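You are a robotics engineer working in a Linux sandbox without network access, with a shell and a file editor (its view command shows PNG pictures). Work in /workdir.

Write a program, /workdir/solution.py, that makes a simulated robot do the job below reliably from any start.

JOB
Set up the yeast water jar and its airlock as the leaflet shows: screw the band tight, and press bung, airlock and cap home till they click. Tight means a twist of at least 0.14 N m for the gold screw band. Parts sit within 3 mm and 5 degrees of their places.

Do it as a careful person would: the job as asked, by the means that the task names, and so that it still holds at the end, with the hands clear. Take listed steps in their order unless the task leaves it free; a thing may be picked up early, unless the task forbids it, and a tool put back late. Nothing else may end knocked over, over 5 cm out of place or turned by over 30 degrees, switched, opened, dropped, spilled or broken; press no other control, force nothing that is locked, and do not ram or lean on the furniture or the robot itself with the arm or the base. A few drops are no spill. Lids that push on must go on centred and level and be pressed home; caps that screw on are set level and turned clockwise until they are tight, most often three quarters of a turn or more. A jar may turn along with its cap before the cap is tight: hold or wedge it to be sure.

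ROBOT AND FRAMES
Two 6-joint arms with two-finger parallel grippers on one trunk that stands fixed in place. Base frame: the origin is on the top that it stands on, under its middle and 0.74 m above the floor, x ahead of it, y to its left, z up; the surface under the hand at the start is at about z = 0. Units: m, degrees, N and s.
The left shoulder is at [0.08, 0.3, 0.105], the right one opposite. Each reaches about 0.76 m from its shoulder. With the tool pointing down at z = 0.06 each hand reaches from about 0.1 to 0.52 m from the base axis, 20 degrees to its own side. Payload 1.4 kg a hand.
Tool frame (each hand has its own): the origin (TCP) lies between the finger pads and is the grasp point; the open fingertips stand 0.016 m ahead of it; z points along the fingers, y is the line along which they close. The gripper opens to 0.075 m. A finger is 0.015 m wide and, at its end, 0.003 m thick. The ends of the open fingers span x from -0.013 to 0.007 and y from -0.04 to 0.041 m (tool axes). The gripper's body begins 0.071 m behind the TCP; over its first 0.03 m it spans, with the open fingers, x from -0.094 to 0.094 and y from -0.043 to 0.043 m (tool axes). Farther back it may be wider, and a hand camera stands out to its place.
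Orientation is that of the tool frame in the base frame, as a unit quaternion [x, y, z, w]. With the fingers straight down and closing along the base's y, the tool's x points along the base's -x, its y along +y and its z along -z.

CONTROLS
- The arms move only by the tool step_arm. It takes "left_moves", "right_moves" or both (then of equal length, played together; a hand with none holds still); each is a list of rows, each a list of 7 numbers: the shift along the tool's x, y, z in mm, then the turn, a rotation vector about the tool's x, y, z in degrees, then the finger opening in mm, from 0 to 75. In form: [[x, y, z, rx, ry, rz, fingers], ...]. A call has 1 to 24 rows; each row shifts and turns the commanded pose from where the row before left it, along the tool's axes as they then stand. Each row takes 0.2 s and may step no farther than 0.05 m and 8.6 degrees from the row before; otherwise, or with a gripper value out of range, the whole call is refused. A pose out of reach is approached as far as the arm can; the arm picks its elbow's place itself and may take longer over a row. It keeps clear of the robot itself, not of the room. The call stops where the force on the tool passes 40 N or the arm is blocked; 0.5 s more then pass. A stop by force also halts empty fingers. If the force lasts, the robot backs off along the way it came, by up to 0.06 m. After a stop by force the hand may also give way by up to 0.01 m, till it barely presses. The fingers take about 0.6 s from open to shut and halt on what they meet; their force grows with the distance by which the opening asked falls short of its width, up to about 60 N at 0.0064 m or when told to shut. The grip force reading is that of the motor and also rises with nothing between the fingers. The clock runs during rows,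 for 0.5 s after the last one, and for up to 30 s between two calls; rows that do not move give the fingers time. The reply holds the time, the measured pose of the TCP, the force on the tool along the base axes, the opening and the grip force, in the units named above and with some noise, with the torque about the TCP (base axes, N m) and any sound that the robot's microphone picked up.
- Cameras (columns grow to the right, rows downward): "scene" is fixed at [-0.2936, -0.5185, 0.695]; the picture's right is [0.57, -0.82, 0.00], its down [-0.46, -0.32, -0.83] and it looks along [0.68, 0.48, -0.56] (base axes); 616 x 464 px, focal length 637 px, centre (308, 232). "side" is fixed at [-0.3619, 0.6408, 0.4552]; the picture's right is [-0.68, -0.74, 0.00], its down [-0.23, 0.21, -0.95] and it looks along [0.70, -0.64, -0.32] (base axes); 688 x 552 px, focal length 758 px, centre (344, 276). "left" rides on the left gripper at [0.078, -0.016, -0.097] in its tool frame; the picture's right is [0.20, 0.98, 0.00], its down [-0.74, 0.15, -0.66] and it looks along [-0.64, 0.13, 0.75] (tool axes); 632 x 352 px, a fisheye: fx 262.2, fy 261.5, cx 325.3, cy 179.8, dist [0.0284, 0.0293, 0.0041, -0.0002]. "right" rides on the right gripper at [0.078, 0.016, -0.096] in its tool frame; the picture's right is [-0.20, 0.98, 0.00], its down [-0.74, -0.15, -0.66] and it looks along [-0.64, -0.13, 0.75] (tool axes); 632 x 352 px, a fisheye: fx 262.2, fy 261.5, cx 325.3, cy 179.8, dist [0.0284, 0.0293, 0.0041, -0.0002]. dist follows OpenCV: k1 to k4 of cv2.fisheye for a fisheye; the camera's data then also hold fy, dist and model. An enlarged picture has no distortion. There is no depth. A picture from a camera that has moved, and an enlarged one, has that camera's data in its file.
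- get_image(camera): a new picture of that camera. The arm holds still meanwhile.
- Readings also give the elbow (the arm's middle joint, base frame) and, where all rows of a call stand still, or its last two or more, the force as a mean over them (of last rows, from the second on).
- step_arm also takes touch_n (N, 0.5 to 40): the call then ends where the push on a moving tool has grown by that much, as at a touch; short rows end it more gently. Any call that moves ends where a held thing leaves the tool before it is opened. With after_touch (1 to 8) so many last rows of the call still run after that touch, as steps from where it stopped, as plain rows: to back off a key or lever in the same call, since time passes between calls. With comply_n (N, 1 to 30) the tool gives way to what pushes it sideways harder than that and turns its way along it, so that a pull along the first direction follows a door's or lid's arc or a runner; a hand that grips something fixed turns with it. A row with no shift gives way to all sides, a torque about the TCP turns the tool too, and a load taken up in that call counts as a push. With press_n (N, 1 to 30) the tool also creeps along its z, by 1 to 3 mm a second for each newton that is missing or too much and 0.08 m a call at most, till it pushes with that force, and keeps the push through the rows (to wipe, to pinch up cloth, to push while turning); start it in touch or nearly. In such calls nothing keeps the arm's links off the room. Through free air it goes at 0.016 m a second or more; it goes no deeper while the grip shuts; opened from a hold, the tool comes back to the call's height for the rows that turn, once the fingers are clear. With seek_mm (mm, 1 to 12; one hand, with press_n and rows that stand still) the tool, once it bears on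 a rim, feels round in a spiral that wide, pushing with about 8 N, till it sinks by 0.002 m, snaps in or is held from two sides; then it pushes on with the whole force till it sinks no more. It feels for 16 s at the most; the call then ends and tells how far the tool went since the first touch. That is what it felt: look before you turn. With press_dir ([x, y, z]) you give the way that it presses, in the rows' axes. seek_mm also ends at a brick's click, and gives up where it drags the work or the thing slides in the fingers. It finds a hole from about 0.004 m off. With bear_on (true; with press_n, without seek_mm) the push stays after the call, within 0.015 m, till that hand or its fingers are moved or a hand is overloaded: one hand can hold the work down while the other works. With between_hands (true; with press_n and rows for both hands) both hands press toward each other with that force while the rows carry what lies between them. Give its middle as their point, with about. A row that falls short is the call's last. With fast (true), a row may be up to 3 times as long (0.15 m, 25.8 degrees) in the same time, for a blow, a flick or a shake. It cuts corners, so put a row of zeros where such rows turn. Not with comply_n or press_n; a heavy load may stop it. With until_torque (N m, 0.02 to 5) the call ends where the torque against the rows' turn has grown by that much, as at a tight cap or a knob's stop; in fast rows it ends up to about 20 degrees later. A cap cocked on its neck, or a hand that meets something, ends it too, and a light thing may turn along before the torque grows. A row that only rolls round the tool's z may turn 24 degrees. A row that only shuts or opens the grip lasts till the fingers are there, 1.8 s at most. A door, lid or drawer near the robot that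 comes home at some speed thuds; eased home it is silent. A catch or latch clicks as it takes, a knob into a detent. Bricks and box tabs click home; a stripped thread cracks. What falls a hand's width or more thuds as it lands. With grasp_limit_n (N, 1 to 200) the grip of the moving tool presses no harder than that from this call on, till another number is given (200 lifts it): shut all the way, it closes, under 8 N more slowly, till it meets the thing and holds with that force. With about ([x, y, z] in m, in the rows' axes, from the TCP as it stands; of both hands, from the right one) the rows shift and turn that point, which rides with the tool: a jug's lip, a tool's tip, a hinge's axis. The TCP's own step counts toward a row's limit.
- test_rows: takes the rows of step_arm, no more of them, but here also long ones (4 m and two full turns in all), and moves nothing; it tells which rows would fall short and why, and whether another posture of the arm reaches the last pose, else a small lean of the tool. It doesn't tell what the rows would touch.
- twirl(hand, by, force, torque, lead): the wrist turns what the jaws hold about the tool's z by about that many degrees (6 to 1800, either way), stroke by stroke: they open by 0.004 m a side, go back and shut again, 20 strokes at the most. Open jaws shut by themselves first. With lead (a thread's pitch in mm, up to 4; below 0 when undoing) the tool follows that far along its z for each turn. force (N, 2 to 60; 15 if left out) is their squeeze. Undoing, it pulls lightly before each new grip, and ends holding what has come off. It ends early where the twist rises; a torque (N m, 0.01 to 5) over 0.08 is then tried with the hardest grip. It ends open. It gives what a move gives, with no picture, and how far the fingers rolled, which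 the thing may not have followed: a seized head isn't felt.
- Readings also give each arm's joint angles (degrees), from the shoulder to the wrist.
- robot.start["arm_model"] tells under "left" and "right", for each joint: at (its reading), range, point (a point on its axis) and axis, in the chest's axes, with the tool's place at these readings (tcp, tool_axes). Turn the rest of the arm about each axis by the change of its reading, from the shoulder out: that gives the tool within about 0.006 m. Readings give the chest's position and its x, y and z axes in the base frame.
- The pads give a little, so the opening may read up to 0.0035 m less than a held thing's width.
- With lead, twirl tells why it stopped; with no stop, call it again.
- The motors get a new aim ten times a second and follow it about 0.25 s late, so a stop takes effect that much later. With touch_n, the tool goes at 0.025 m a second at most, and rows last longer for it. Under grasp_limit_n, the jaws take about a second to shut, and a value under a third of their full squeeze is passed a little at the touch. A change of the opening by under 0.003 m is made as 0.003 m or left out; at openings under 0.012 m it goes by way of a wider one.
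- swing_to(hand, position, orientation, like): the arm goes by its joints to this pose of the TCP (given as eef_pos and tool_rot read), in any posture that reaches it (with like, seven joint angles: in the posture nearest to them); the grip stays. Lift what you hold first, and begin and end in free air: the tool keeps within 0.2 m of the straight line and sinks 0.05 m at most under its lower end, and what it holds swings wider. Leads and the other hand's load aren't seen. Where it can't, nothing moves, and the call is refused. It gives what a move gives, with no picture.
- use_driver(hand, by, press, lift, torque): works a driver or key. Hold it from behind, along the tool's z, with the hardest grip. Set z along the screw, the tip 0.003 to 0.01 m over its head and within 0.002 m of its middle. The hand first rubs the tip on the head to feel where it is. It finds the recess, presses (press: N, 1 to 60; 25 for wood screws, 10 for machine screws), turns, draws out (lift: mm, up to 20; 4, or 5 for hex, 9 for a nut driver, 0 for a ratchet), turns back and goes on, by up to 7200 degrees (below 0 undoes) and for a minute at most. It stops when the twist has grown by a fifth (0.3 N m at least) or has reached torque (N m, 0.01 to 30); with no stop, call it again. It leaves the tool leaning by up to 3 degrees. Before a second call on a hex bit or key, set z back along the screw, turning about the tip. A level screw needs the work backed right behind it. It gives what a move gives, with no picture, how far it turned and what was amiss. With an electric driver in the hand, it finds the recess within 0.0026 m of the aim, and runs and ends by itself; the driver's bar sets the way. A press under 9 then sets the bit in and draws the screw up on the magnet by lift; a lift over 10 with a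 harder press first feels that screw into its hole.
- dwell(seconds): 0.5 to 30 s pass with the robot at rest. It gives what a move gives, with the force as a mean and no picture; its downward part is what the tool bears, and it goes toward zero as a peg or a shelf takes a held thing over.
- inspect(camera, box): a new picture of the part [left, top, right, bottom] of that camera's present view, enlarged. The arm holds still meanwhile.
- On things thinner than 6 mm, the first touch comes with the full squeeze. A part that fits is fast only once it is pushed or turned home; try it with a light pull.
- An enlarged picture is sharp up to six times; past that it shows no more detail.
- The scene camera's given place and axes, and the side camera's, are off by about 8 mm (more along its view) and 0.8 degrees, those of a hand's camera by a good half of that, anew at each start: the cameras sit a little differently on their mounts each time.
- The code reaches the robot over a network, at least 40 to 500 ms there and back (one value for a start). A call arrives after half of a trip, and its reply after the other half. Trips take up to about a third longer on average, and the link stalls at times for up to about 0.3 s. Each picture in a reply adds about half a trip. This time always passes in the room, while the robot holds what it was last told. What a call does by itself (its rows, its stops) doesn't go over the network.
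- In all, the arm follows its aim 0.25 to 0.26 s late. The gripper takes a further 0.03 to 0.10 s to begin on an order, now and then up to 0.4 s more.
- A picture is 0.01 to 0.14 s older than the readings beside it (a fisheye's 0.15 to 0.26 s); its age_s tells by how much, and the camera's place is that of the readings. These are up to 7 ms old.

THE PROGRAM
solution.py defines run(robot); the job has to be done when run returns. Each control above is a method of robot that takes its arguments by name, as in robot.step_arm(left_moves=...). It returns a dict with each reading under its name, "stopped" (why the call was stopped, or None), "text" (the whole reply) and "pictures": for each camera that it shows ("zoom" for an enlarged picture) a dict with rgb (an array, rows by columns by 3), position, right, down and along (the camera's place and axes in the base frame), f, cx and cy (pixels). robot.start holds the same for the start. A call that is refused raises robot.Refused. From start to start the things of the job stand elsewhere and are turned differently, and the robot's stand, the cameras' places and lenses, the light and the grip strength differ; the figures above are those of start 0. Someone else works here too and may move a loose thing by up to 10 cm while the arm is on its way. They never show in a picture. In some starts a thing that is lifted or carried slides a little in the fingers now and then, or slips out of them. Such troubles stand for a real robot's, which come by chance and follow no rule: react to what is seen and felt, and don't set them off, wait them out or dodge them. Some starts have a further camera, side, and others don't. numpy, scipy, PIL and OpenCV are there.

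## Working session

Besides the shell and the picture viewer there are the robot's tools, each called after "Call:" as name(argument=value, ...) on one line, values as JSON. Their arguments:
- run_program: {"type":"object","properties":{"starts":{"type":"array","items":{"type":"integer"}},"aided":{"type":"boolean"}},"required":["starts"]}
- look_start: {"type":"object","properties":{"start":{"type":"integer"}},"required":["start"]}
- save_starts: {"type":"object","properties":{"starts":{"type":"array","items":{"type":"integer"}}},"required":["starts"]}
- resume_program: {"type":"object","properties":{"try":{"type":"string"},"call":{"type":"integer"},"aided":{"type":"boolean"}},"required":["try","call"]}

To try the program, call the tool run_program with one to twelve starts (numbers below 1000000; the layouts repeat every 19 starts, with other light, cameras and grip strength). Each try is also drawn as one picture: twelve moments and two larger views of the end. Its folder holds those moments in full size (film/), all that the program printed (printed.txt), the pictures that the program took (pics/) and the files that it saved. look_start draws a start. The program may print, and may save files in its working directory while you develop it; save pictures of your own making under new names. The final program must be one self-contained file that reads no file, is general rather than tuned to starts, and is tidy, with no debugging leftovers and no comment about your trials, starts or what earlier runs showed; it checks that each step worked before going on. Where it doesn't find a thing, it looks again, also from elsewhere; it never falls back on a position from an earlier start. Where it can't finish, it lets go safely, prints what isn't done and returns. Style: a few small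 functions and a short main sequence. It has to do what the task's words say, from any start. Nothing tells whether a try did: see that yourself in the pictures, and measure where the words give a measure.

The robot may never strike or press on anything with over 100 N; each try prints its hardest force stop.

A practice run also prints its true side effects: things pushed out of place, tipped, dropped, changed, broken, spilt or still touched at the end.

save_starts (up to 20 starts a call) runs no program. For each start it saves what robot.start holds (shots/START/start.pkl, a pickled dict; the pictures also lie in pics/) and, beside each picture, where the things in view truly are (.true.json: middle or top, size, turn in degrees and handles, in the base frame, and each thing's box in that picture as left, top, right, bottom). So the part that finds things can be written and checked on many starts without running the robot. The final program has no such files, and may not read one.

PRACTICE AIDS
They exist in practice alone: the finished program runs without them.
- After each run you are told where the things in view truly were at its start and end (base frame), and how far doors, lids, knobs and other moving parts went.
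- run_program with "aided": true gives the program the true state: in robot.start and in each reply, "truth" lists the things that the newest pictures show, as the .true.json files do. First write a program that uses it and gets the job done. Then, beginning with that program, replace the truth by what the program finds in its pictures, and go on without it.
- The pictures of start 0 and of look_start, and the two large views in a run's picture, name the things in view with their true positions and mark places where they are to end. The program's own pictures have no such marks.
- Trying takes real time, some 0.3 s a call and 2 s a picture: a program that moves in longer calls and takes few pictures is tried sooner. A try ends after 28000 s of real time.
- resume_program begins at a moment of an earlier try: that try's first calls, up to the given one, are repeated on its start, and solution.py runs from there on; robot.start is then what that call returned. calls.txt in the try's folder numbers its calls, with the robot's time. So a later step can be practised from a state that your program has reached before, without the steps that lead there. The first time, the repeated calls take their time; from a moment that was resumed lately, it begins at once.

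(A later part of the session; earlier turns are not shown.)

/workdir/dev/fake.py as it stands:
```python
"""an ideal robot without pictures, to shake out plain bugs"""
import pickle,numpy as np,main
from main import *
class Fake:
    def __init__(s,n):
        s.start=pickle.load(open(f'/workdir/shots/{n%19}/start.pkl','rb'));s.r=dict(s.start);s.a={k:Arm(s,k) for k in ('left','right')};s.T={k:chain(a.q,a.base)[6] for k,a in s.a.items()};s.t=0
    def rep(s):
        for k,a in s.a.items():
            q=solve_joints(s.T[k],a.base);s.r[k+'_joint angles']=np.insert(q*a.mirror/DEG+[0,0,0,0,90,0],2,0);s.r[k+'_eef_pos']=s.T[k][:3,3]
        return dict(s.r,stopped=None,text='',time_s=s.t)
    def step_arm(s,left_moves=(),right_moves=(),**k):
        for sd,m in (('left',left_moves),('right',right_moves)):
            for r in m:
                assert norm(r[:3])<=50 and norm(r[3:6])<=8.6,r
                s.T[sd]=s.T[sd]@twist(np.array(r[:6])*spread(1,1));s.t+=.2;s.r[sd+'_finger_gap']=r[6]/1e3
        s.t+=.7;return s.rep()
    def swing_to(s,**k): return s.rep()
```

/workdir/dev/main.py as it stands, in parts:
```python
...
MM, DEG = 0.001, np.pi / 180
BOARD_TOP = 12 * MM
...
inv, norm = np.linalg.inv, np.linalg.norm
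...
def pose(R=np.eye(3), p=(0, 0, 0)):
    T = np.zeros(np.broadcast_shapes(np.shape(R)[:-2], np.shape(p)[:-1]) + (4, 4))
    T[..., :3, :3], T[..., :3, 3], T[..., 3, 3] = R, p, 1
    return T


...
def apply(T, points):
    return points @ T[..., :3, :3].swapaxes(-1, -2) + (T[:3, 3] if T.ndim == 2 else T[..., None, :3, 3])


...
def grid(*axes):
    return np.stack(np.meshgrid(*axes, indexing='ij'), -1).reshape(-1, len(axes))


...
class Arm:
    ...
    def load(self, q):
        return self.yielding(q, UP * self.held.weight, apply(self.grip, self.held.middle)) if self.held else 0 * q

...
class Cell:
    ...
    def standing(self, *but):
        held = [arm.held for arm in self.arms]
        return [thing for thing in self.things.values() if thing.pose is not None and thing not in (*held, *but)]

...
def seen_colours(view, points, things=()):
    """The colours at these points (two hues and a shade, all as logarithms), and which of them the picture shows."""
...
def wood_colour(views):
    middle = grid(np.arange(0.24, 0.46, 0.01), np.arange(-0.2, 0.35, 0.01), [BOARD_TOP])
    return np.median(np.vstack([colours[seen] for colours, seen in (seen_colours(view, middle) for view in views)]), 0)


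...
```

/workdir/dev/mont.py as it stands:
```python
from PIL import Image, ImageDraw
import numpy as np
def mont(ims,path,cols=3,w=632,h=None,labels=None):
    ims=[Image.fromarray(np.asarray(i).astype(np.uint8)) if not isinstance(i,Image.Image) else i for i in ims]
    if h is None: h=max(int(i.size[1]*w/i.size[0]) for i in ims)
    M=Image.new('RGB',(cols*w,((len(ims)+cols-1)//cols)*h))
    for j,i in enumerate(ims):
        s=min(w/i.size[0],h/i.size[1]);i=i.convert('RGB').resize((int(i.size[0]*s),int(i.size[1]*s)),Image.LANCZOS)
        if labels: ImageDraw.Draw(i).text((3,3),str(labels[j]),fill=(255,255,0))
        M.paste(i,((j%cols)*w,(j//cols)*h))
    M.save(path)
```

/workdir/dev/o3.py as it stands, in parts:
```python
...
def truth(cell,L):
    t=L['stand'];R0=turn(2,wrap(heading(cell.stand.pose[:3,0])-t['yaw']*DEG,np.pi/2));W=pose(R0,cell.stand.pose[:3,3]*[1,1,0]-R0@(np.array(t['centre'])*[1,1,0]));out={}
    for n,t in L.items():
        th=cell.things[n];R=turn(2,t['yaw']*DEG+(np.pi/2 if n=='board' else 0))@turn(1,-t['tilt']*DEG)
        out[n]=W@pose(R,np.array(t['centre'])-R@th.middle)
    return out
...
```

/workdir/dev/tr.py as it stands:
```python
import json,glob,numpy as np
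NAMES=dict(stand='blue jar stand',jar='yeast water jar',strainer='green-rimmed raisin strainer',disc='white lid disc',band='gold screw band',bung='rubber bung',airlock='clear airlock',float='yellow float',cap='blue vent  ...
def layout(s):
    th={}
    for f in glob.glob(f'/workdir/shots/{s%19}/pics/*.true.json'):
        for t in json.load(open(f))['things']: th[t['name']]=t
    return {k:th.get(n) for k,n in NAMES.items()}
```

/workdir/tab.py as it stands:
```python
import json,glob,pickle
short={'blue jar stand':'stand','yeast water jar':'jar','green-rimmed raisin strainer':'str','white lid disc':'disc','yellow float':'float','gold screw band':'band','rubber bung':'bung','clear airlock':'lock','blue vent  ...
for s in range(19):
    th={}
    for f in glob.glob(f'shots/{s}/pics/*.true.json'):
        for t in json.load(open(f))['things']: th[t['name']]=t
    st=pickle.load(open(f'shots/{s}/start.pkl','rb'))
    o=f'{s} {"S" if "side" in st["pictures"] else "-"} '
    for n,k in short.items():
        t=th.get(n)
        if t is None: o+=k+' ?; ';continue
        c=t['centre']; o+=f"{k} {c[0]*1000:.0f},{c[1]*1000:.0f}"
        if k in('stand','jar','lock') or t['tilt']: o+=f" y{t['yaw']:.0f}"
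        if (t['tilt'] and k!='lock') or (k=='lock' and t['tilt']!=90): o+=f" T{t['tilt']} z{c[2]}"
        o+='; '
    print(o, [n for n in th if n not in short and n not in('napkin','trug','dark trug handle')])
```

```bash
cd /workdir; ls runs | tail -30; cat runs/026_start119/log.txt | cut -c1-220; cat runs/026_start119/printed.txt | tail -20; cat dev/o5.py; cat dev/t4.py
```

```text
013_start57
014_start57
015_start57
016_start57
017_start57
018_start57
019_start57
020_start57
021_start57
022_start57
023_start57
024_start100
024_start101
024_start102
024_start103
024_start104
024_start96
024_start97
024_start98
024_start99
025_start105
025_start106
025_start107
025_start108
025_start109
025_start110
025_start111
025_start112
026_start115
026_start119
sight left 0.0
sight left 0.65
sight left 1.02
sight left 1.86
sight left 2.28
sight left 2.69
sight left 2.76
sight right 2.76
sight right 2.76
sight right 2.77
sight right 2.78
sight right 2.78
sight right 3.81
sight right 3.93
board 0.68 [361.37  64.11   0.09]
spot rest [410. -98.] 0.48 [0.83]
  -> show00
spot band [502. 318.] 0.26 [0.68 0.4  0.38]
  -> show01
spot jar [474.  86.] 0.28 [0.57]
  -> show02
spot strainer [210. 214.] 0.18 [0.74 0.23 0.22]
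  -> show03
spot cap [ 414. -234.] 0.49 [0.73 0.34 0.59]
  -> show04
spot float [166.  18.] 0.18 [0.32 0.7  0.31]
  -> show05
spot bung [278. 170.] 0.49 [0.59 0.29 0.25]
  -> show06
spot airlock [ 330. -126.] 0.42 [0.33 0.44 0.34]
  -> show07
spot disc [ 534. -358.] 0.37 [0.27 0.34 0.25]
  -> show08
spot disc [298. 326.] 0.33 [0.84 0.26 0.52]
  -> show09
CHECKPOINT jar call 110 t 232.2
plan jar 1.87 right 73.6 40.0 80.0 0
pregrasp 0.46 [ 0.09 -1.17 -1.55 -0.2  -0.19 -0.03] [43.51 27.47 66.15 42.8   2.2   0.76]
  -> show10
gripped 58.0 [ 0.07  0.04 -0.21  0.11  0.2  -0.07]
 gauge right [-0.02  0.44  0.46] [0.67]
 gauge left [-0.13 -0.16 -0.2 ] [0.8]
 measure [0.46 0.73] [ 0.    0.72  2.94 -0.21  0.1  -0.25] on base [ 0.57 -3.21 59.22 -0.47  0.29 89.49]
  -> show11
 gauge right [-0.78 -0.27 -0.82] [0.66]
 gauge left [-0.25 -0.55  0.2 ] [0.67]
 measure [0.48 0.66] [-0.28 -0.36 -2.05  0.06 -0.1  -0.17] on base [-0.26 -1.07 34.63 -0.22  0.7  89.94]
  -> show12
 gauge right [-0.51 -0.64 -1.15] [0.7]
 gauge left [-0.32 -0.51 -0.2 ] [0.69]
 measure [0.52 0.67] [-0.06  0.04 -0.16  0.24  0.04 -0.12] on base [-0.23 -0.99 34.53 -0.03  0.87 89.84]
  -> show13
dip [-0.19 -0.9  34.24] 40.0 [-0.2 -0.3 -3.8]
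bear 0 12.5 [ 0.82 -0.09 14.17  0.2  -0.13 -0.07] [ 0.7  0.3 -1.8] 58.0 18.95 False
 gauge right [0.23 0.03 0.16] [0.71]
 gauge left [-0.32 -0.51 -0.2 ] [0.72]
check jar [0.5  0.71] [ 0.37 -1.14  0.67  0.09  0.05 -0.38]
  -> show14
CHECKPOINT strainer call 163 t 312.0
plan strainer 5.45 left 62.5 20.0 21.0 0
pregrasp 0.71 [-0.01  1.47  0.55  0.25  0.11 -0.04] [-39.29 -30.87 132.14  63.7  -14.78 -43.94]
  -> show15
gripped 45.8 [ 0.5   0.08  0.17 -0.24  0.91  0.12]
 gauge left [ 0.32 -0.94  0.61] [0.62 0.43]
 gauge right [-0.04  0.3   0.56] [0.57 0.45]
 measure [0.59 0.62 0.45] [ 0.55  0.07  0.69 -0.07  0.06 -0.09] on base [   0.87   -1.15  133.05    1.19    0.82 -114.18]
  -> show16
 gauge left [ 0.49 -0.09  0.38] [0.6  0.43]
 gauge right [-0.12  0.17  0.19] [0.61 0.51]
 measure [0.61 0.62 0.48] [ 0.25 -0.01 -0.08 -0.1  -0.62 -0.02] on base [   0.11    0.5   130.25   -0.88    0.13 -114.35]
  -> show17
dip [  0.08   0.34 130.08] 126.0 [-0.8  0.3 -0.8]
bear 0 109.5 [ -1.09  -0.78 106.22  -0.22   0.93   0.  ] [ 1.7 -1.3  2.2] 45.8 4.84 False
 gauge left [ 0.51 -0.1   0.36] [0.51 0.38]
 gauge right [ 0.54 -0.28  0.19] [0.5  0.53]
check strainer [0.67 0.64 0.47] [-0.73 -0.16 -1.09 -0.32  0.48 -0.01]
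  -> show18
CHECKPOINT disc call 207 t 377.1
plan disc 3.15 left 43.0 25.0 13.5 0
pregrasp 0.93 [-0.83 -0.31 -0.26  0.01  0.08  0.  ] [  6.54 -23.98 132.49  45.89  -1.48  -0.06]
  -> show19
gripped 25.8 [-0.48  0.41  0.55  0.17  0.46 -0.08]
 gauge left [ 1.12 -0.54  1.32] [0.57 0.37 0.63]
 gauge right [ 0.88 -0.49  0.59] [0.97 0.48 0.59]
 measure [0.74 0.64 0.47 0.63] [ 2.07  0.81  1.19  0.36  0.27 -0.21] on base [ 3.25  2.39 41.15  0.47  0.89 -0.03]
  -> show20
 gauge left [ 0.38 -0.99  1.09] [0.55 0.48 0.59]
 gauge right [ 0.56 -0.25  0.59] [0.97 0.53 0.57]
 measure [0.78 0.59 0.47 0.63] [ 0.06 -0.83 -0.04  0.12  0.07  0.03] on base [-1.17 -0.73 33.04 -0.03  0.53 -0.09]
  -> show21
 gauge left [ 0.18 -0.37  0.48] [0.47 0.46 0.68]
 gauge right [ 0.51 -0.32  0.2 ] [0.93 0.52 0.5 ]
 measure [0.75 0.57 0.51 0.61] [-0.17  0.41 -0.49 -0.11  0.21 -0.05] on base [ 0.37  0.39 24.46 -0.2   0.81 -0.  ]
  -> show22
dip [ 0.43  0.39 24.15] 29.0 [-1.5  0.1 -1.6]
bear 0 22.8 [ 1.86  0.75 23.02 -0.1   0.01  0.  ] [ 1.7 -1.2  4.2] 25.8 1.27 False
 gauge left [-0.23 -0.08 -0.15] [0.52 0.37 0.71]
 gauge right [-0.14  0.15  0.2 ] [1.   0.42 0.54]
check disc [0.75 0.58 0.4  0.61] [ 0.22  0.18  0.07  0.08  0.12 -0.04]
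  -> show23
CHECKPOINT band call 256 t 450.4
plan band 4.88 left 73.0 35.0 8.0 0
pregrasp 0.66 [-0.21  0.05  0.55  0.07 -0.07  0.01] [  3.06   6.45 112.61  25.64   0.17   2.83]
  -> show24
gripped 56.1 [ 0.06 -0.03 -0.4   0.16  0.25 -0.03]
 gauge left [ 0.51 -0.06  0.88] [0.43 0.52 0.77]
 gauge right [ 0.14 -0.14 -0.2 ] [0.32 0.56 0.42]
 measure [0.62 0.42 0.6  0.6 ] [ 0.95  0.31  0.96  0.29 -0.07 -1.9 ] on base [ 0.77  2.24 22.33  0.51  0.22  4.09]
  -> show25
 gauge left [0.41 0.   0.93] [0.36 0.88 0.95]
 gauge right [ 0.85 -0.53  0.2 ] [0.45 0.54 0.67]
 measure [0.74 0.44 0.72 0.87] [-0.04  0.35  0.07 -0.62  0.17 -0.22] on base [ 0.67  0.08  1.07 -0.31  1.66  3.72]
  -> show26
dip [0.97 0.07 1.64] 8.7 [-0.3 -0.5 -0.3]
bear 0 -2.5 [ 0.38 -0.09 -1.83 -0.24  0.02  0.  ] [ 1.4 -1.9  1.4] 56.1 4.98 False
stroke 19 37 -3.23 -2.68
stroke 55 37 -4.69 -4.28
stroke 91 37 -5.75 -5.88
stroke 127 37 -7.32 -7.48
twists 136 [ 9  7  4  6  5  7  8  5  8  6  2 10  7  4  4  6  8  6  4  7  6  5  7  9  9  6  8  3  4  3  5  8  5  4  8  5  7  6  6  5  5  6  5  8  9  8  5  6  6  8  8  8  7  5  5  7  5  9  3  6  5  6  4  6  9  9
  7  6  7  4  8  5  6  6  9 10  6  9  7  7  3  3  6  6  7  7  5  2  4  3  3  4  8  7  6  4  6  8 11  6  4  9  7  4  6  5  9  4  8  4 11  4  3  9  5  7  8  2  4 11  7  5  4  4  6  5  3  9  7 12 16 21
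 23 25 26 57] -8.68
 gauge left [0.44 0.24 0.89] [0.38 0.17 0.84]
 gauge right [1.39 0.22 0.58] [0.37 0.53 0.81]
check band [0.64 0.39 0.73 0.79] [-0.41  0.55 -0.22 -0.12  0.07  0.06]
  -> show27
CHECKPOINT bung call 462 t 700.8
plan bung 5.83 left 44.0 25.0 16.5 0
pregrasp 0.62 [-0.97 -1.67 -0.28  0.58  0.93  0.01] [-30.92 -22.43 131.    44.78  -0.71  -0.35]
  -> show28
gripped 23.3 [-0.92  0.13 -0.08 -0.14  0.45 -0.13]
 gauge left [0.89 0.6  0.45] [0.   0.79 0.64]
 gauge right [ 0.23 -0.02  0.59] [0.61 0.73 0.62]
 measure [0.43 0.61 0.81 0.63] [-0.98  1.34  2.37 -0.05 -1.12 -4.94] on base [ 1.19  1.05 32.12 -0.13 -0.62 -5.08]
  -> show29
 gauge left [1.08 0.97 0.47] [0.   0.78 0.61]
 gauge right [ 0.6  -0.17  0.98] [0.57 0.68 0.64]
 measure [0.49 0.6  0.81 0.62] [-0.34  0.21 -0.25 -0.81  1.24  0.01] on base [-0.24 -0.07 18.22 -0.56  1.99 -5.2 ]
  -> show30
 gauge left [0.86 1.11 0.16] [0.2  0.24 0.63]
 gauge right [-0.07  0.26  0.98] [0.31 0.36 0.66]
 measure [0.51 0.61 0.82 0.65] [-0.56  0.1   0.04  0.7   0.18  0.04] on base [-0.41  0.22 13.78  0.86  1.92 -5.22]
  -> show31
 gauge left [ 0.87  1.58 -0.16] [0.   0.21 0.63]
 gauge right [-0.11  0.2   0.59] [0.45 0.15 0.62]
 measure [0.52 0.58 0.76 0.62] [-0.3   0.39 -0.4  -0.17 -0.01 -0.05] on base [-0.34  0.18 13.84  0.51  1.72 -5.16]
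  -> show32
 gauge left [ 0.66  1.24 -0.16] [0.   0.88 0.62]
 gauge right [-0.11  0.2   0.59] [0.59 0.7  0.62]
 measure [0.53 0.64 0.79 0.62] [ 0.05 -0.78  0.07 -0.32 -0.01  0.02] on base [-0.36 -0.08 14.01  0.1   1.73 -4.95]
  -> show33
dip [-0.31 -0.08 14.09] 20.0 [ 1.2 -1.1  0.5]
bear 0 8.0 [-0.34  0.36 13.06  0.24 -0.41  0.  ] [ 1.4 -0.8  5. ] 27.3 3.04 False
bear 2 8.0 [ 0.04  0.15 12.19  0.19 -0.56  0.  ] [-0.4  0.3  5.4] 27.3 17.28 False
bear 4.0 8.0 [-0.09  0.09 11.97  0.17 -0.52  0.  ] [-1.   0.4  7.3] 26.9 24.53 False
bear 5.5 8.0 [-0.34  0.07 11.7   0.16 -0.47  0.  ] [-0.3 -0.4  9. ] 26.9 29.18 False
bear 7.0 8.0 [-0.39 -0.21 11.58  0.07 -0.46  0.  ] [0.6 1.5 8.5] 26.9 33.12 False
bear 8.5 8.0 [-0.51 -0.22 11.14  0.06 -0.39  0.  ] [-1.7  1.4 10.1] 26.9 37.41 False
bear 10.0 8.0 [-0.45 -0.21 10.66  0.06 -0.32  0.  ] [-1.4  1.8 11.1] 26.9 41.56 False
bear 11.5 8.0 [-0.6  -0.21 10.06  0.04 -0.19  0.  ] [-1.8  3.  12.5] 26.9 45.39 False
bear 13.0 8.0 [-0.67 -0.21  9.63  0.03 -0.11  0.  ] [-1.7  1.2 12.2] 26.9 49.07 False
bear 14.5 8.0 [-0.77 -0.22  9.45  0.03 -0.06  0.  ] [-2.   1.2 14.8] 26.9 53.2 False
bear 16.0 8.0 [-0.89 -0.23  9.08  0.02  0.01 -0.  ] [ 0.2  1.2 16.4] 26.9 57.42 False
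bear 17.5 8.0 [-1.41 -0.52  5.16 -0.13  0.7   0.  ] [-1.2 -0.2 18.8] 26.9 58.22 True
 gauge left [ 0.24  1.53 -0.74] [0.   0.55 0.57]
 gauge right [-0.45  0.41  0.59] [0.59 0.23 0.63]
check bung [0.51 0.52 0.62 0.59] [-0.29 -0.24 -0.28 -0.57  0.92  0.01]
  -> show34
CHECKPOINT airlock call 551 t 821.9
plan airlock 10.37 right 46.0 90.0 52.0 0
pregrasp 0.45 [ 0.24 -0.21  0.37 -0.04 -0.45 -0.2 ] [ 56.83   4.42 111.68  47.54  26.43 -30.25]
  -> show35
gripped 37.6 [-2.16 -1.34 -1.36  0.62  0.52 -0.15]
 gauge right [ 0.04  0.62 -0.58] [0.61 0.72 0.42]
 gauge left [ 0.18  0.11 -0.19] [0.34 0.7  0.44]
 measure [0.46 0.67 0.73 0.47] [ 0.57  0.95  0.26  0.14  1.18 -1.34] on base [ 1.41 -1.68 37.62 -0.89  1.42 64.11]
  -> show36
 gauge right [ 0.19  0.24 -0.55] [0.87 0.62 0.22]
 gauge left [ 0.18  0.1  -0.19] [0.29 0.73 0.34]
 measure [0.45 0.74 0.68 0.45] [-0.12 -0.23 -0.59 -0.48 -0.04 -1.4 ] on base [ 0.25 -0.83 24.81 -0.58  0.09 62.62]
  -> show37
 gauge right [ 0.19  0.23 -0.56] [0.78 0.65 0.58]
 gauge left [ 0.57  0.19 -0.19] [0.52 0.71 0.42]
 measure [0.44 0.71 0.7  0.44] [ 0.12 -0.25  0.18 -0.33 -0.03  0.04] on base [ 0.88 -0.7  25.65 -0.27  0.11 62.29]
  -> show38
 gauge right [ 0.19  0.23 -0.55] [0.72 0.6  0.55]
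 gauge left [ 0.57  0.19 -0.19] [0.57 0.71 0.34]
 measure [0.44 0.63 0.66 0.44] [ 0.02 -0.08 -0.12 -0.05  0.03 -0.12] on base [ 0.38 -0.91 24.33 -0.35  0.42 62.2 ]
  -> show39
 gauge right [ 0.2   0.23 -0.55] [0.65 0.33 0.59]
 gauge left [ 0.57  0.19 -0.19] [0.48 0.73 0.43]
 measure [0.44 0.63 0.6  0.52] [ 0.24  0.67  0.8   0.68 -0.1  -0.06] on base [-0.61 -0.1  25.2   0.48  1.03 62.15]
  -> show40
dip [-1.33  1.56 18.45] 23.0 [ 0.1 -1.3 -0.3]
bear 0 4.0 [ 2.03  0.71  7.12  0.37 -0.37  0.  ] [-0.4 -0.2  1.7] 37.6 10.05 False
bear 2 4.0 [ 1.39  1.03  6.46  0.42 -0.37  0.  ] [0.  0.1 4.5] 37.6 24.76 False
bear 4.0 4.0 [ 1.05  1.    5.56  0.41 -0.22  0.  ] [1.9 0.1 5.1] 37.2 36.93 False
bear 5.5 4.0 [ 0.85  0.89  4.9   0.34 -0.09  0.  ] [0.5 0.1 6.5] 37.2 45.44 False
bear 7.0 4.0 [ 0.57  1.02  4.48  0.25 -0.02  0.  ] [1.  0.3 7.1] 37.2 54.09 False
bear 8.5 4.0 [ 0.27  1.09  3.44  0.05  0.12 -0.  ] [0.  1.2 8.2] 37.2 63.77 False
bear 10.0 4.0 [-0.08  1.25  2.8  -0.05  0.16  0.  ] [0.9 0.7 9.7] 37.2 71.04 False
bear 11.5 4.0 [-0.45  1.71  1.62 -0.24  0.31  0.  ] [-0.5  1.2 12.1] 37.2 79.6 False
bear 13.0 4.0 [-0.82  1.75  0.28 -0.39  0.28  0.  ] [ 0.9  0.5 12.1] 37.2 88.36 False
bear 14.5 4.0 [-1.2   2.15 -0.38 -0.65  0.51  0.  ] [ 0.4  1.2 13.7] 37.2 98.9 False
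bear 16.0 4.0 [-1.43  2.27 -0.99 -0.73  0.61  0.  ] [-0.3  1.3 13.9] 37.2 109.24 False
bear 17.5 4.0 [-2.07  1.66 -3.63 -0.95  0.88  0.01] [-0.3  1.5 15.1] 37.2 119.01 False
TROUBLE 6 the right arm stopped: stopped in row 4 (right hand): the arm was blocked; the commanded pose is now the measured one
cpu 152
from o3 import *
from mont import mont
ims=[]
for d in sys.argv[2:]:
    cell,V,D=load(d);V=[v for v in V if v.tag=='over' or v.fisheye];T=truth(cell,tr.layout(int(d.split('start')[1])))
    for a in cell.arms: a.wood=wood_colour([v for v in V if v.arm is a])
    th=cell.things[sys.argv[1]]
    p=apply(T[th.name],th.middle*.7)
    for v in V:
        c,s=seen_colours(v,p+grid(*[[-.01,0,.01]]*2,[0]))
        print(v.arm.side[0],s.sum(),np.median(c,0)-v.arm.wood,round(norm(p-v.pose[:3,3]),2))
    ims+=[v.rgb for v in V]
mont(ims,'/tmp/o.png',cols=3,w=450)
import sys,time;sys.path.insert(0,'/workdir/dev');sys.path.insert(0,'/workdir')
import main
from main import *
from fake import *
import tr
def truth(cell,L,names):
    for n in names:
        t=L[n];th=cell.things[n];R=turn(2,t['yaw']*DEG+(np.pi/2 if n=='board' else 0))@turn(1,-t['tilt']*DEG)
        th.pose=pose(R,np.array(t['centre'])-R@th.middle)
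def note(*a):
    if a[0]=='plan': print('%s %.1f%s %d %d|'%(a[1][:4],a[2],a[3][0],a[4]-0,a[5]+.5*np.sign(a[5])),end=' ')
main.note=note
if __name__=='__main__':
  for n in range(19):
    cell=Cell(Fake(n));L=tr.layout(n);rise(cell);t=time.time();truth(cell,L,L);cell.surveyed=True;print(n,end=': ')
    for step in make_steps(cell):
        try: plan_grasp(cell,step)
        except Trouble as e: print('FAIL',step.part.name,end='| ')
        step.part.pose=step.over_base(step.seat)
    print(round(time.time()-t,1))
```

View /workdir/start0/pics/000_scene.png

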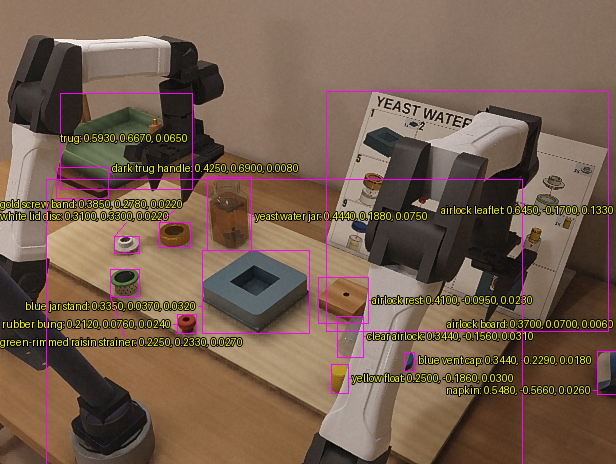

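```bash
cd /workdir; ls runs/026_start119 | head -70 | tr '\n' ' '; ls runs/026_start119/pics | wc -l; ls runs/026_start119/pics | head -20 | tr '\n' ' '; head -30 runs/026_start119/calls.txt | cut -c1-200; wc -l runs/026_start119/calls.txt; df -h /workdir | tail -1; du -sh runs cp
```

```text
calls.txt film film.png log.txt pics printed.txt rec.pkl sent.pkl show00.jpg show01.jpg show02.jpg show03.jpg show04.jpg show05.jpg show06.jpg show07.jpg show08.jpg show09.jpg show10.jpg show11.jpg show12.jpg show13.jpg show14.jpg show15.jpg show16.jpg show17.jpg show18.jpg show19.jpg show20.jpg show21.jpg show22.jpg show23.jpg show24.jpg show25.jpg show26.jpg show27.jpg show28.jpg show29.jpg show30.jpg show31.jpg show32.jpg show33.jpg show34.jpg show35.jpg show36.jpg show37.jpg show38.jpg show39.jpg show40.jpg solution.py 184
000_left.json 000_left.png 000_right.json 000_right.png 000_scene.json 000_scene.png 000_side.json 000_side.png 011_left.json 011_left.png 015_left.json 015_left.png 018_left.json 018_left.png 022_left.json 022_left.png 025_zoom.json 025_zoom.png 029_zoom.json 029_zoom.png 1 1.8 s step_arm
2 4.6 s step_arm
3 5.5 s swing_to
4 7.1 s step_arm
5 9.9 s step_arm
6 10.7 s swing_to
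7 13.6 s step_arm
8 14.4 s step_arm
9 14.5 s get_image
10 18.0 s step_arm
11 18.8 s step_arm
12 19.0 s get_image
13 21.1 s step_arm
14 21.9 s step_arm
15 22.0 s get_image
16 24.3 s step_arm
17 25.1 s step_arm
18 25.2 s get_image
19 27.5 s step_arm
20 28.3 s step_arm
21 28.4 s inspect
22 31.8 s step_arm
23 32.6 s step_arm
24 32.8 s inspect
25 36.8 s step_arm
26 37.6 s step_arm
27 37.7 s inspect
28 43.1 s step_arm
29 43.9 s step_arm
30 44.0 s inspect
628 runs/026_start119/calls.txt
/dev/vda        252G  3.3G   78G   5% /
1.7G	runs
57M	cp
```

```bash
cd /workdir; python3 - <<'E'
import pickle,collections
S=pickle.load(open('runs/026_start119/sent.pkl','rb'))
c=collections.Counter(tuple(s['by']) for s in S)
for k,v in c.most_common(): print(v,k, sum(len(s['aims']) for s in S if tuple(s['by'])==k))
print(S[-2]['text']); print(S[-1]['text'])
import numpy as np
for s in S[-4:]: print(np.degrees(s['aims'][-1]-s['q']).round(1), len(s['aims']))
E
python3 tab.py | head -30 | cut -c1-250
```

```text
140 ('play', 'screw', 'put_on') 284
113 ('play', 'nudge', 'settle') 339
88 ('play', 'relax', 'look') 88
76 ('play', 'go', 'travel') 1027
23 ('play', 'bear', 'press') 63
12 ('jaws', 'take', 'pick') 12
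12 ('play', 'go', 'take') 59
8 ('jaws', 'screw', 'put_on') 8
6 ('play', 'relax', 'checkpoint') 6
6 ('play', 'relax', 'take') 6
6 ('play', 'go', 'lift') 35
6 ('play', 'go', 'carry') 12
6 ('play', 'dip', 'put_on') 36
6 ('play', 'bear', 'put_on') 23
5 ('play', 'let_go', 'put_on') 16
5 ('jaws', 'let_go', 'put_on') 5
5 ('play', 'go', 'let_go') 34
4 ('play', 'relax', 'screw') 4
2 ('play', 'go', 'rise') 11
2 ('jaws', 'press', 'put_on') 2
time_s: 932.6
left_eef_pos: [0.3781, 0.1701, 0.2561]
left_tool_rot: [0.521, 0.778, -0.118, 0.33]
left_contact_force: [-0.4, 0.1, 1.0]
left_wrist_torque: [0.01, 0.03, 0.0]
left_finger_gap: 0.0439
left_grip_force: 0.0
left_joint angles: [15.8, -4.1, 0.0, 84.0, 65.6, 66.4, -44.4]
left_elbow: [0.0609, 0.2998, 0.368]
right_eef_pos: [0.3369, 0.041, 0.2206]
right_tool_rot: [-0.129, 0.691, 0.112, 0.702]
right_contact_force: [-0.3, 1.5, 15.1]
right_wrist_torque: [0.1, -0.09, -0.03]
right_finger_gap: 0.0372
right_grip_force: 36.2
right_joint angles: [67.3, -2.7, 0.0, 131.7, -40.1, 137.5, -2.4]
right_elbow: [0.063, -0.293, 0.3691]
right joints allow a turn about the tool's z of: [120.0, -110.0]
chest position: [-0.0001, -0.0, 0.1051]
chest axes: [[1.0, 0.0, 0.0002], [0.0, 1.0, 0.0], [-0.0002, 0.0, 1.0]]
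time_s: 934.5
left_eef_pos: [0.378, 0.1701, 0.2561]
left_tool_rot: [0.521, 0.778, -0.118, 0.33]
left_contact_force: [1.1, -0.2, -0.2]
left_wrist_torque: [0.0, 0.01, -0.02]
left_finger_gap: 0.0439
left_grip_force: 0.1
left_joint angles: [15.8, -4.1, 0.0, 84.0, 65.6, 66.4, -44.4]
left_elbow: [0.0609, 0.2998, 0.368]
right_eef_pos: [0.3383, 0.0406, 0.2294]
right_tool_rot: [-0.128, 0.681, 0.119, 0.712]
right_contact_force: [-0.3, -0.3, 1.7]
right_wrist_torque: [-0.07, 0.03, 0.04]
right_finger_gap: 0.0372
right_grip_force: 36.5
right_joint angles: [67.0, -3.1, 0.0, 131.8, -42.0, 136.9, -3.6]
right_elbow: [0.0618, -0.295, 0.369]
right joints allow a turn about the tool's z of: [120.0, -110.0]
chest position: [-0.0001, -0.0, 0.1051]
chest axes: [[1.0, 0.0, 0.0], [0.0, 1.0, 0.0], [0.0, 0.0, 1.0]]
stops so far: 1
stopped in row 4 (right hand): the arm was blocked; the commanded pose is now the measured one
[-0.6  2.9  4.3 15.2 -0.6 -0.2] 4
[-0.7  3.4  5.2 15.3 -0.8 -0.2] 3
[-0.7  3.9  5.3 16.9 -0.4 -0.4] 4
[-0.8  4.3  5.7 20.7 -1.4  0.7] 4
0 S stand 335,37 y177; jar 444,188 y178; str 225,233; disc 310,330; float 250,-186; band 385,278; bung 212,76; lock 344,-156 y12; cap 344,-229; rest 410,-95; board 370,70; leaf 645,-170;  []
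1 S stand 357,101 y108; jar 490,179 y-169; str 225,218; disc 321,251; float 175,42 y-90 T90 z0.012; band 505,300; bung 229,-94; lock 440,-38 y-11; cap 367,-177; rest 410,-95; board 370,70; leaf 650,-155;  []
2 S stand 437,35 y19; jar 467,388 y8; str 302,61; disc 310,330; float 247,-244; band 505,256; bung 285,-46; lock 502,-164 y-75; cap 374,-171; rest 410,-95; board 370,70; leaf 645,-170;  []
3 S stand 300,20 y-90; jar 419,350 y46; str 151,224; disc 260,280; float 158,-29; band 424,53; bung 155,70; lock 451,-173 y-15; cap 316,-306; rest 360,-145; board 320,20; leaf 595,-220;  []
4 S stand 329,2 y-70; jar 324,197 y-163; str 163,202; disc 260,280; float 229,-289; band 382,336; bung 223,-211; lock 411,-268 y69; cap 336,-283; rest 360,-145; board 320,20; leaf 595,-220;  []
5 S stand 356,41 y162; jar 495,88 y129; str 218,209; disc 310,330; float 171,25 y88 T90 z0.012; band 492,322; bung 284,172; lock 348,-127 y-99; cap 425,-228; rest 410,-95; board 370,70; leaf 648,-171;  []
6 S stand 418,78 y-121; jar 490,239 y24; str 234,172; disc 310,330; float 225,-39; band 445,389; bung 277,0; lock 411,-196 y-15; cap 464,-254; rest 410,-95; board 370,70; leaf 648,-190;  []
7 S stand 364,12 y-177; jar 502,127 y-21; str 252,116; disc 310,230; float 273,-288; band 388,269; bung 218,-321; lock 504,-125 y103; cap 458,-275; rest 410,-195; board 370,-30; leaf 646,-256;  []
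8 S stand 382,215 y94; jar 435,346 y74; str 221,157; disc 328,373; float 228,-67; band 424,477; bung 291,-16; lock 463,103 y82; cap 439,-147; rest 410,5; board 370,170; leaf 645,-70;  []
9 S stand 300,120 y-90; jar 421,103 y110; str 165,178; disc 260,380; float 250,-209; band 454,292; bung 192,87; lock 326,-240 y-142; cap 448,-147; rest 360,-45; board 320,120; leaf 595,-120;  []
10 S stand 435,81 y38; jar 435,381 y-116; str 237,194; disc 310,330; float 275,134; band 503,260; bung 248,-174; lock 504,-99 y-45; cap 430,-189; rest 410,-95; board 370,70; leaf 645,-170;  []
11 S stand 376,-76 y0; jar 397,283 y120; str 255,-189; disc 310,230; float 232,-123; band 515,-8; bung 218,-73; lock 461,-306 y37; cap 429,-384; rest 410,-195; board 370,-30; leaf 645,-270;  []
12 S stand 390,19 y-135; jar 382,254 y-156; str 166,199; disc 260,280; float 184,8; band 358,340; bung 159,-170; lock 441,-221 y-18; cap 306,-283; rest 360,-145; board 320,20; leaf 595,-220;  []
13 S stand 337,36 y88; jar 506,339 y-14; str 257,265; disc 310,330; float 210,-211; band 373,157; bung 277,134; lock 494,7 y-77; cap 370,-240; rest 410,-95; board 370,70; leaf 645,-170;  []
14 S stand 377,-63 y-93; jar 446,82 y-84; str 209,165; disc 310,230; float 261,-310; band 389,311; bung 260,-142; lock 447,-256 y-173; cap 447,-310; rest 410,-195; board 370,-30; leaf 645,-270;  []
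15 S stand 342,13 y-166; jar 477,94 y5; str 229,199; disc 328,168; float 202,-15; band 480,324; bung 272,-103; lock 506,-106 y53; cap 401,-350; rest 410,-145; board 370,20; leaf 645,-220;  ['picket fence', 'slotted drying block']
16 S stand 460,67 y-89; jar 401,254 y83; str 280,144; disc 310,330; float 176,-15 y-90 T89 z0.012; band 365,434; bung 216,167; lock 411,-280 y-83; cap 366,-189; rest 410,-95; board 370,70; leaf 645,-170;  []
17 S stand 350,170 y-90; jar 471,470 y-135; str 232,233; disc 327,375; float 224,-85; band 477,191; bung 250,-5; lock 377,69 y10 T44 z0.041; cap 469,-139; rest 410,5; board 370,170; leaf 645,-70;  []
18 S stand 284,14 y-135; jar 433,50 y-109; str 162,205; disc 260,280; float 129,14 y95 T89 z0.012; band 383,282; bung 221,-114; lock 435,-280 y-117; cap 301,-244; rest 360,-145; board 320,20; leaf 595,-220;  ['small tower storey']
```

```bash
cd /workdir; cat > dev/o6.py <<'E'
from o3 import *
import main
def spots2(cell, views, thing, heights, colour):
    step, size, colour = 4 * MM, 2 * min(thing.radius, 0.05), np.array(colour)
    xs, ys = np.arange(0.07, 0.6, step), np.arange(-0.55, 0.65, step)
    sc=[]
    for h in heights:
        points = grid(xs, ys, [BOARD_TOP + h])
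        votes, weights = np.zeros(len(points)), np.full(len(points), 2.0)
        for view in views:
            colours, seen = seen_colours(view, points, cell.standing(cell.board))
            weight = seen / norm(points - view.pose[:3, 3], axis=1) ** 2
            votes += weight * np.exp(-(norm(colours - view.arm.wood - colour, axis=1) / (0.05 + 0.25 * norm(colour))) ** 2)
            weights += weight
        near, wide = (cv2.GaussianBlur((votes / weights).reshape(len(xs), -1), (0, 0), size / step * k).ravel() for k in (0.3, 0.9))
        sc.append(near-wide)
    score, spots = np.min(sc,0), []
    far, side, _ = apply(inv(cell.board.pose), points).T
    score[(far > 0.18) | (np.abs(side) > 0.46)] = 0
    while len(spots) < 6 and score.max() > .01:
        spots.append((points[score.argmax()] * [1, 1, 0], score.max()))
        score[norm((points - spots[-1][0])[:, :2], axis=1) < size + 0.01] = 0
    return spots
for d in sorted(glob.glob('/workdir/runs/02[456]_*')):
    cell,V,D=load(d);V=[v for v in V if v.tag=='over' or v.fisheye];T=truth(cell,tr.layout(int(d.split('start')[1])))
    for a in cell.arms: a.wood=wood_colour([v for v in V if v.arm is a])
    for n,t in cell.things.items(): t.pose=T[n] if n in('board','stand','rest','band') else None
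    out=''
    for hs,c in [((.037,),(0.25,-0.16,-0.19)),((.037,),(0.3,-0.18,-0.2)),((.02,.06),(0.3,-0.18,-0.2)),((.015,.04,.065),(0.3,-0.18,-0.2))]:
        S=spots2(cell,V,cell.jar,hs,c);e=[norm((p-T['jar'][:3,3])[:2]) for p,s in S];k=int(np.argmin(e))
        out+=' | %d %3.0f %.2f/%.2f'%(k,e[k]*1e3,S[k][1],max([s for i,(p,s) in enumerate(S) if i!=k]+[0]))
    print(d[-3:],out,flush=True)
E
cd dev; python3 o6.py
```

```text
100  | 0  10 0.40/0.20 | 0  10 0.34/0.13 | 0  13 0.23/0.11 | 0  20 0.17/0.11
101  | 1  21 0.22/0.26 | 0  15 0.36/0.21 | 0  10 0.25/0.19 | 0  17 0.21/0.19
102  | 0   1 0.37/0.20 | 0  10 0.43/0.17 | 0   7 0.27/0.11 | 0   8 0.18/0.09
103  | 0   9 0.24/0.16 | 0   6 0.29/0.14 | 0   9 0.22/0.10 | 0   9 0.19/0.10
104  | 5  35 0.13/0.24 | 1  25 0.16/0.23 | 0   3 0.18/0.14 | 0   8 0.14/0.12
t96  | 0  10 0.29/0.22 | 0  14 0.40/0.20 | 0   7 0.22/0.18 | 1  12 0.17/0.18
t97  | 4  40 0.17/0.28 | 1  33 0.22/0.24 | 1   9 0.20/0.22 | 1   7 0.18/0.21
t98  | 0   4 0.22/0.22 | 0   9 0.32/0.16 | 0   8 0.22/0.16 | 0  16 0.17/0.15
t99  | 0  12 0.18/0.17 | 0  12 0.17/0.13 | 0  12 0.13/0.10 | 0  12 0.10/0.10
105  | 3  10 0.17/0.28 | 1   8 0.22/0.23 | 1   7 0.17/0.21 | 1  15 0.15/0.20
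106  | 0   7 0.23/0.22 | 0  10 0.29/0.20 | 0   5 0.21/0.12 | 0   9 0.16/0.11
107  | 1  21 0.22/0.24 | 0   8 0.21/0.20 | 0  12 0.19/0.19 | 0   4 0.19/0.18
108  | 0  12 0.25/0.24 | 0  16 0.40/0.21 | 0   8 0.29/0.17 | 0   8 0.23/0.17
109  | 0  21 0.25/0.20 | 0   6 0.31/0.18 | 0  10 0.26/0.13 | 0  11 0.22/0.12
110  | 0  10 0.34/0.25 | 0   8 0.42/0.20 | 0   7 0.27/0.17 | 0   6 0.19/0.16
111  | 0  31 0.23/0.21 | 0  23 0.21/0.21 | 1  32 0.17/0.19 | 1  31 0.15/0.18
112  | 1  47 0.19/0.22 | 0  33 0.29/0.18 | 0   7 0.21/0.11 | 0  21 0.20/0.10
115  | 4  82 0.17/0.22 | 0   7 0.34/0.19 | 0  11 0.30/0.14 | 0   7 0.21/0.13
119  | 0  15 0.29/0.25 | 0   5 0.38/0.22 | 0   8 0.33/0.17 | 0   9 0.25/0.15
```

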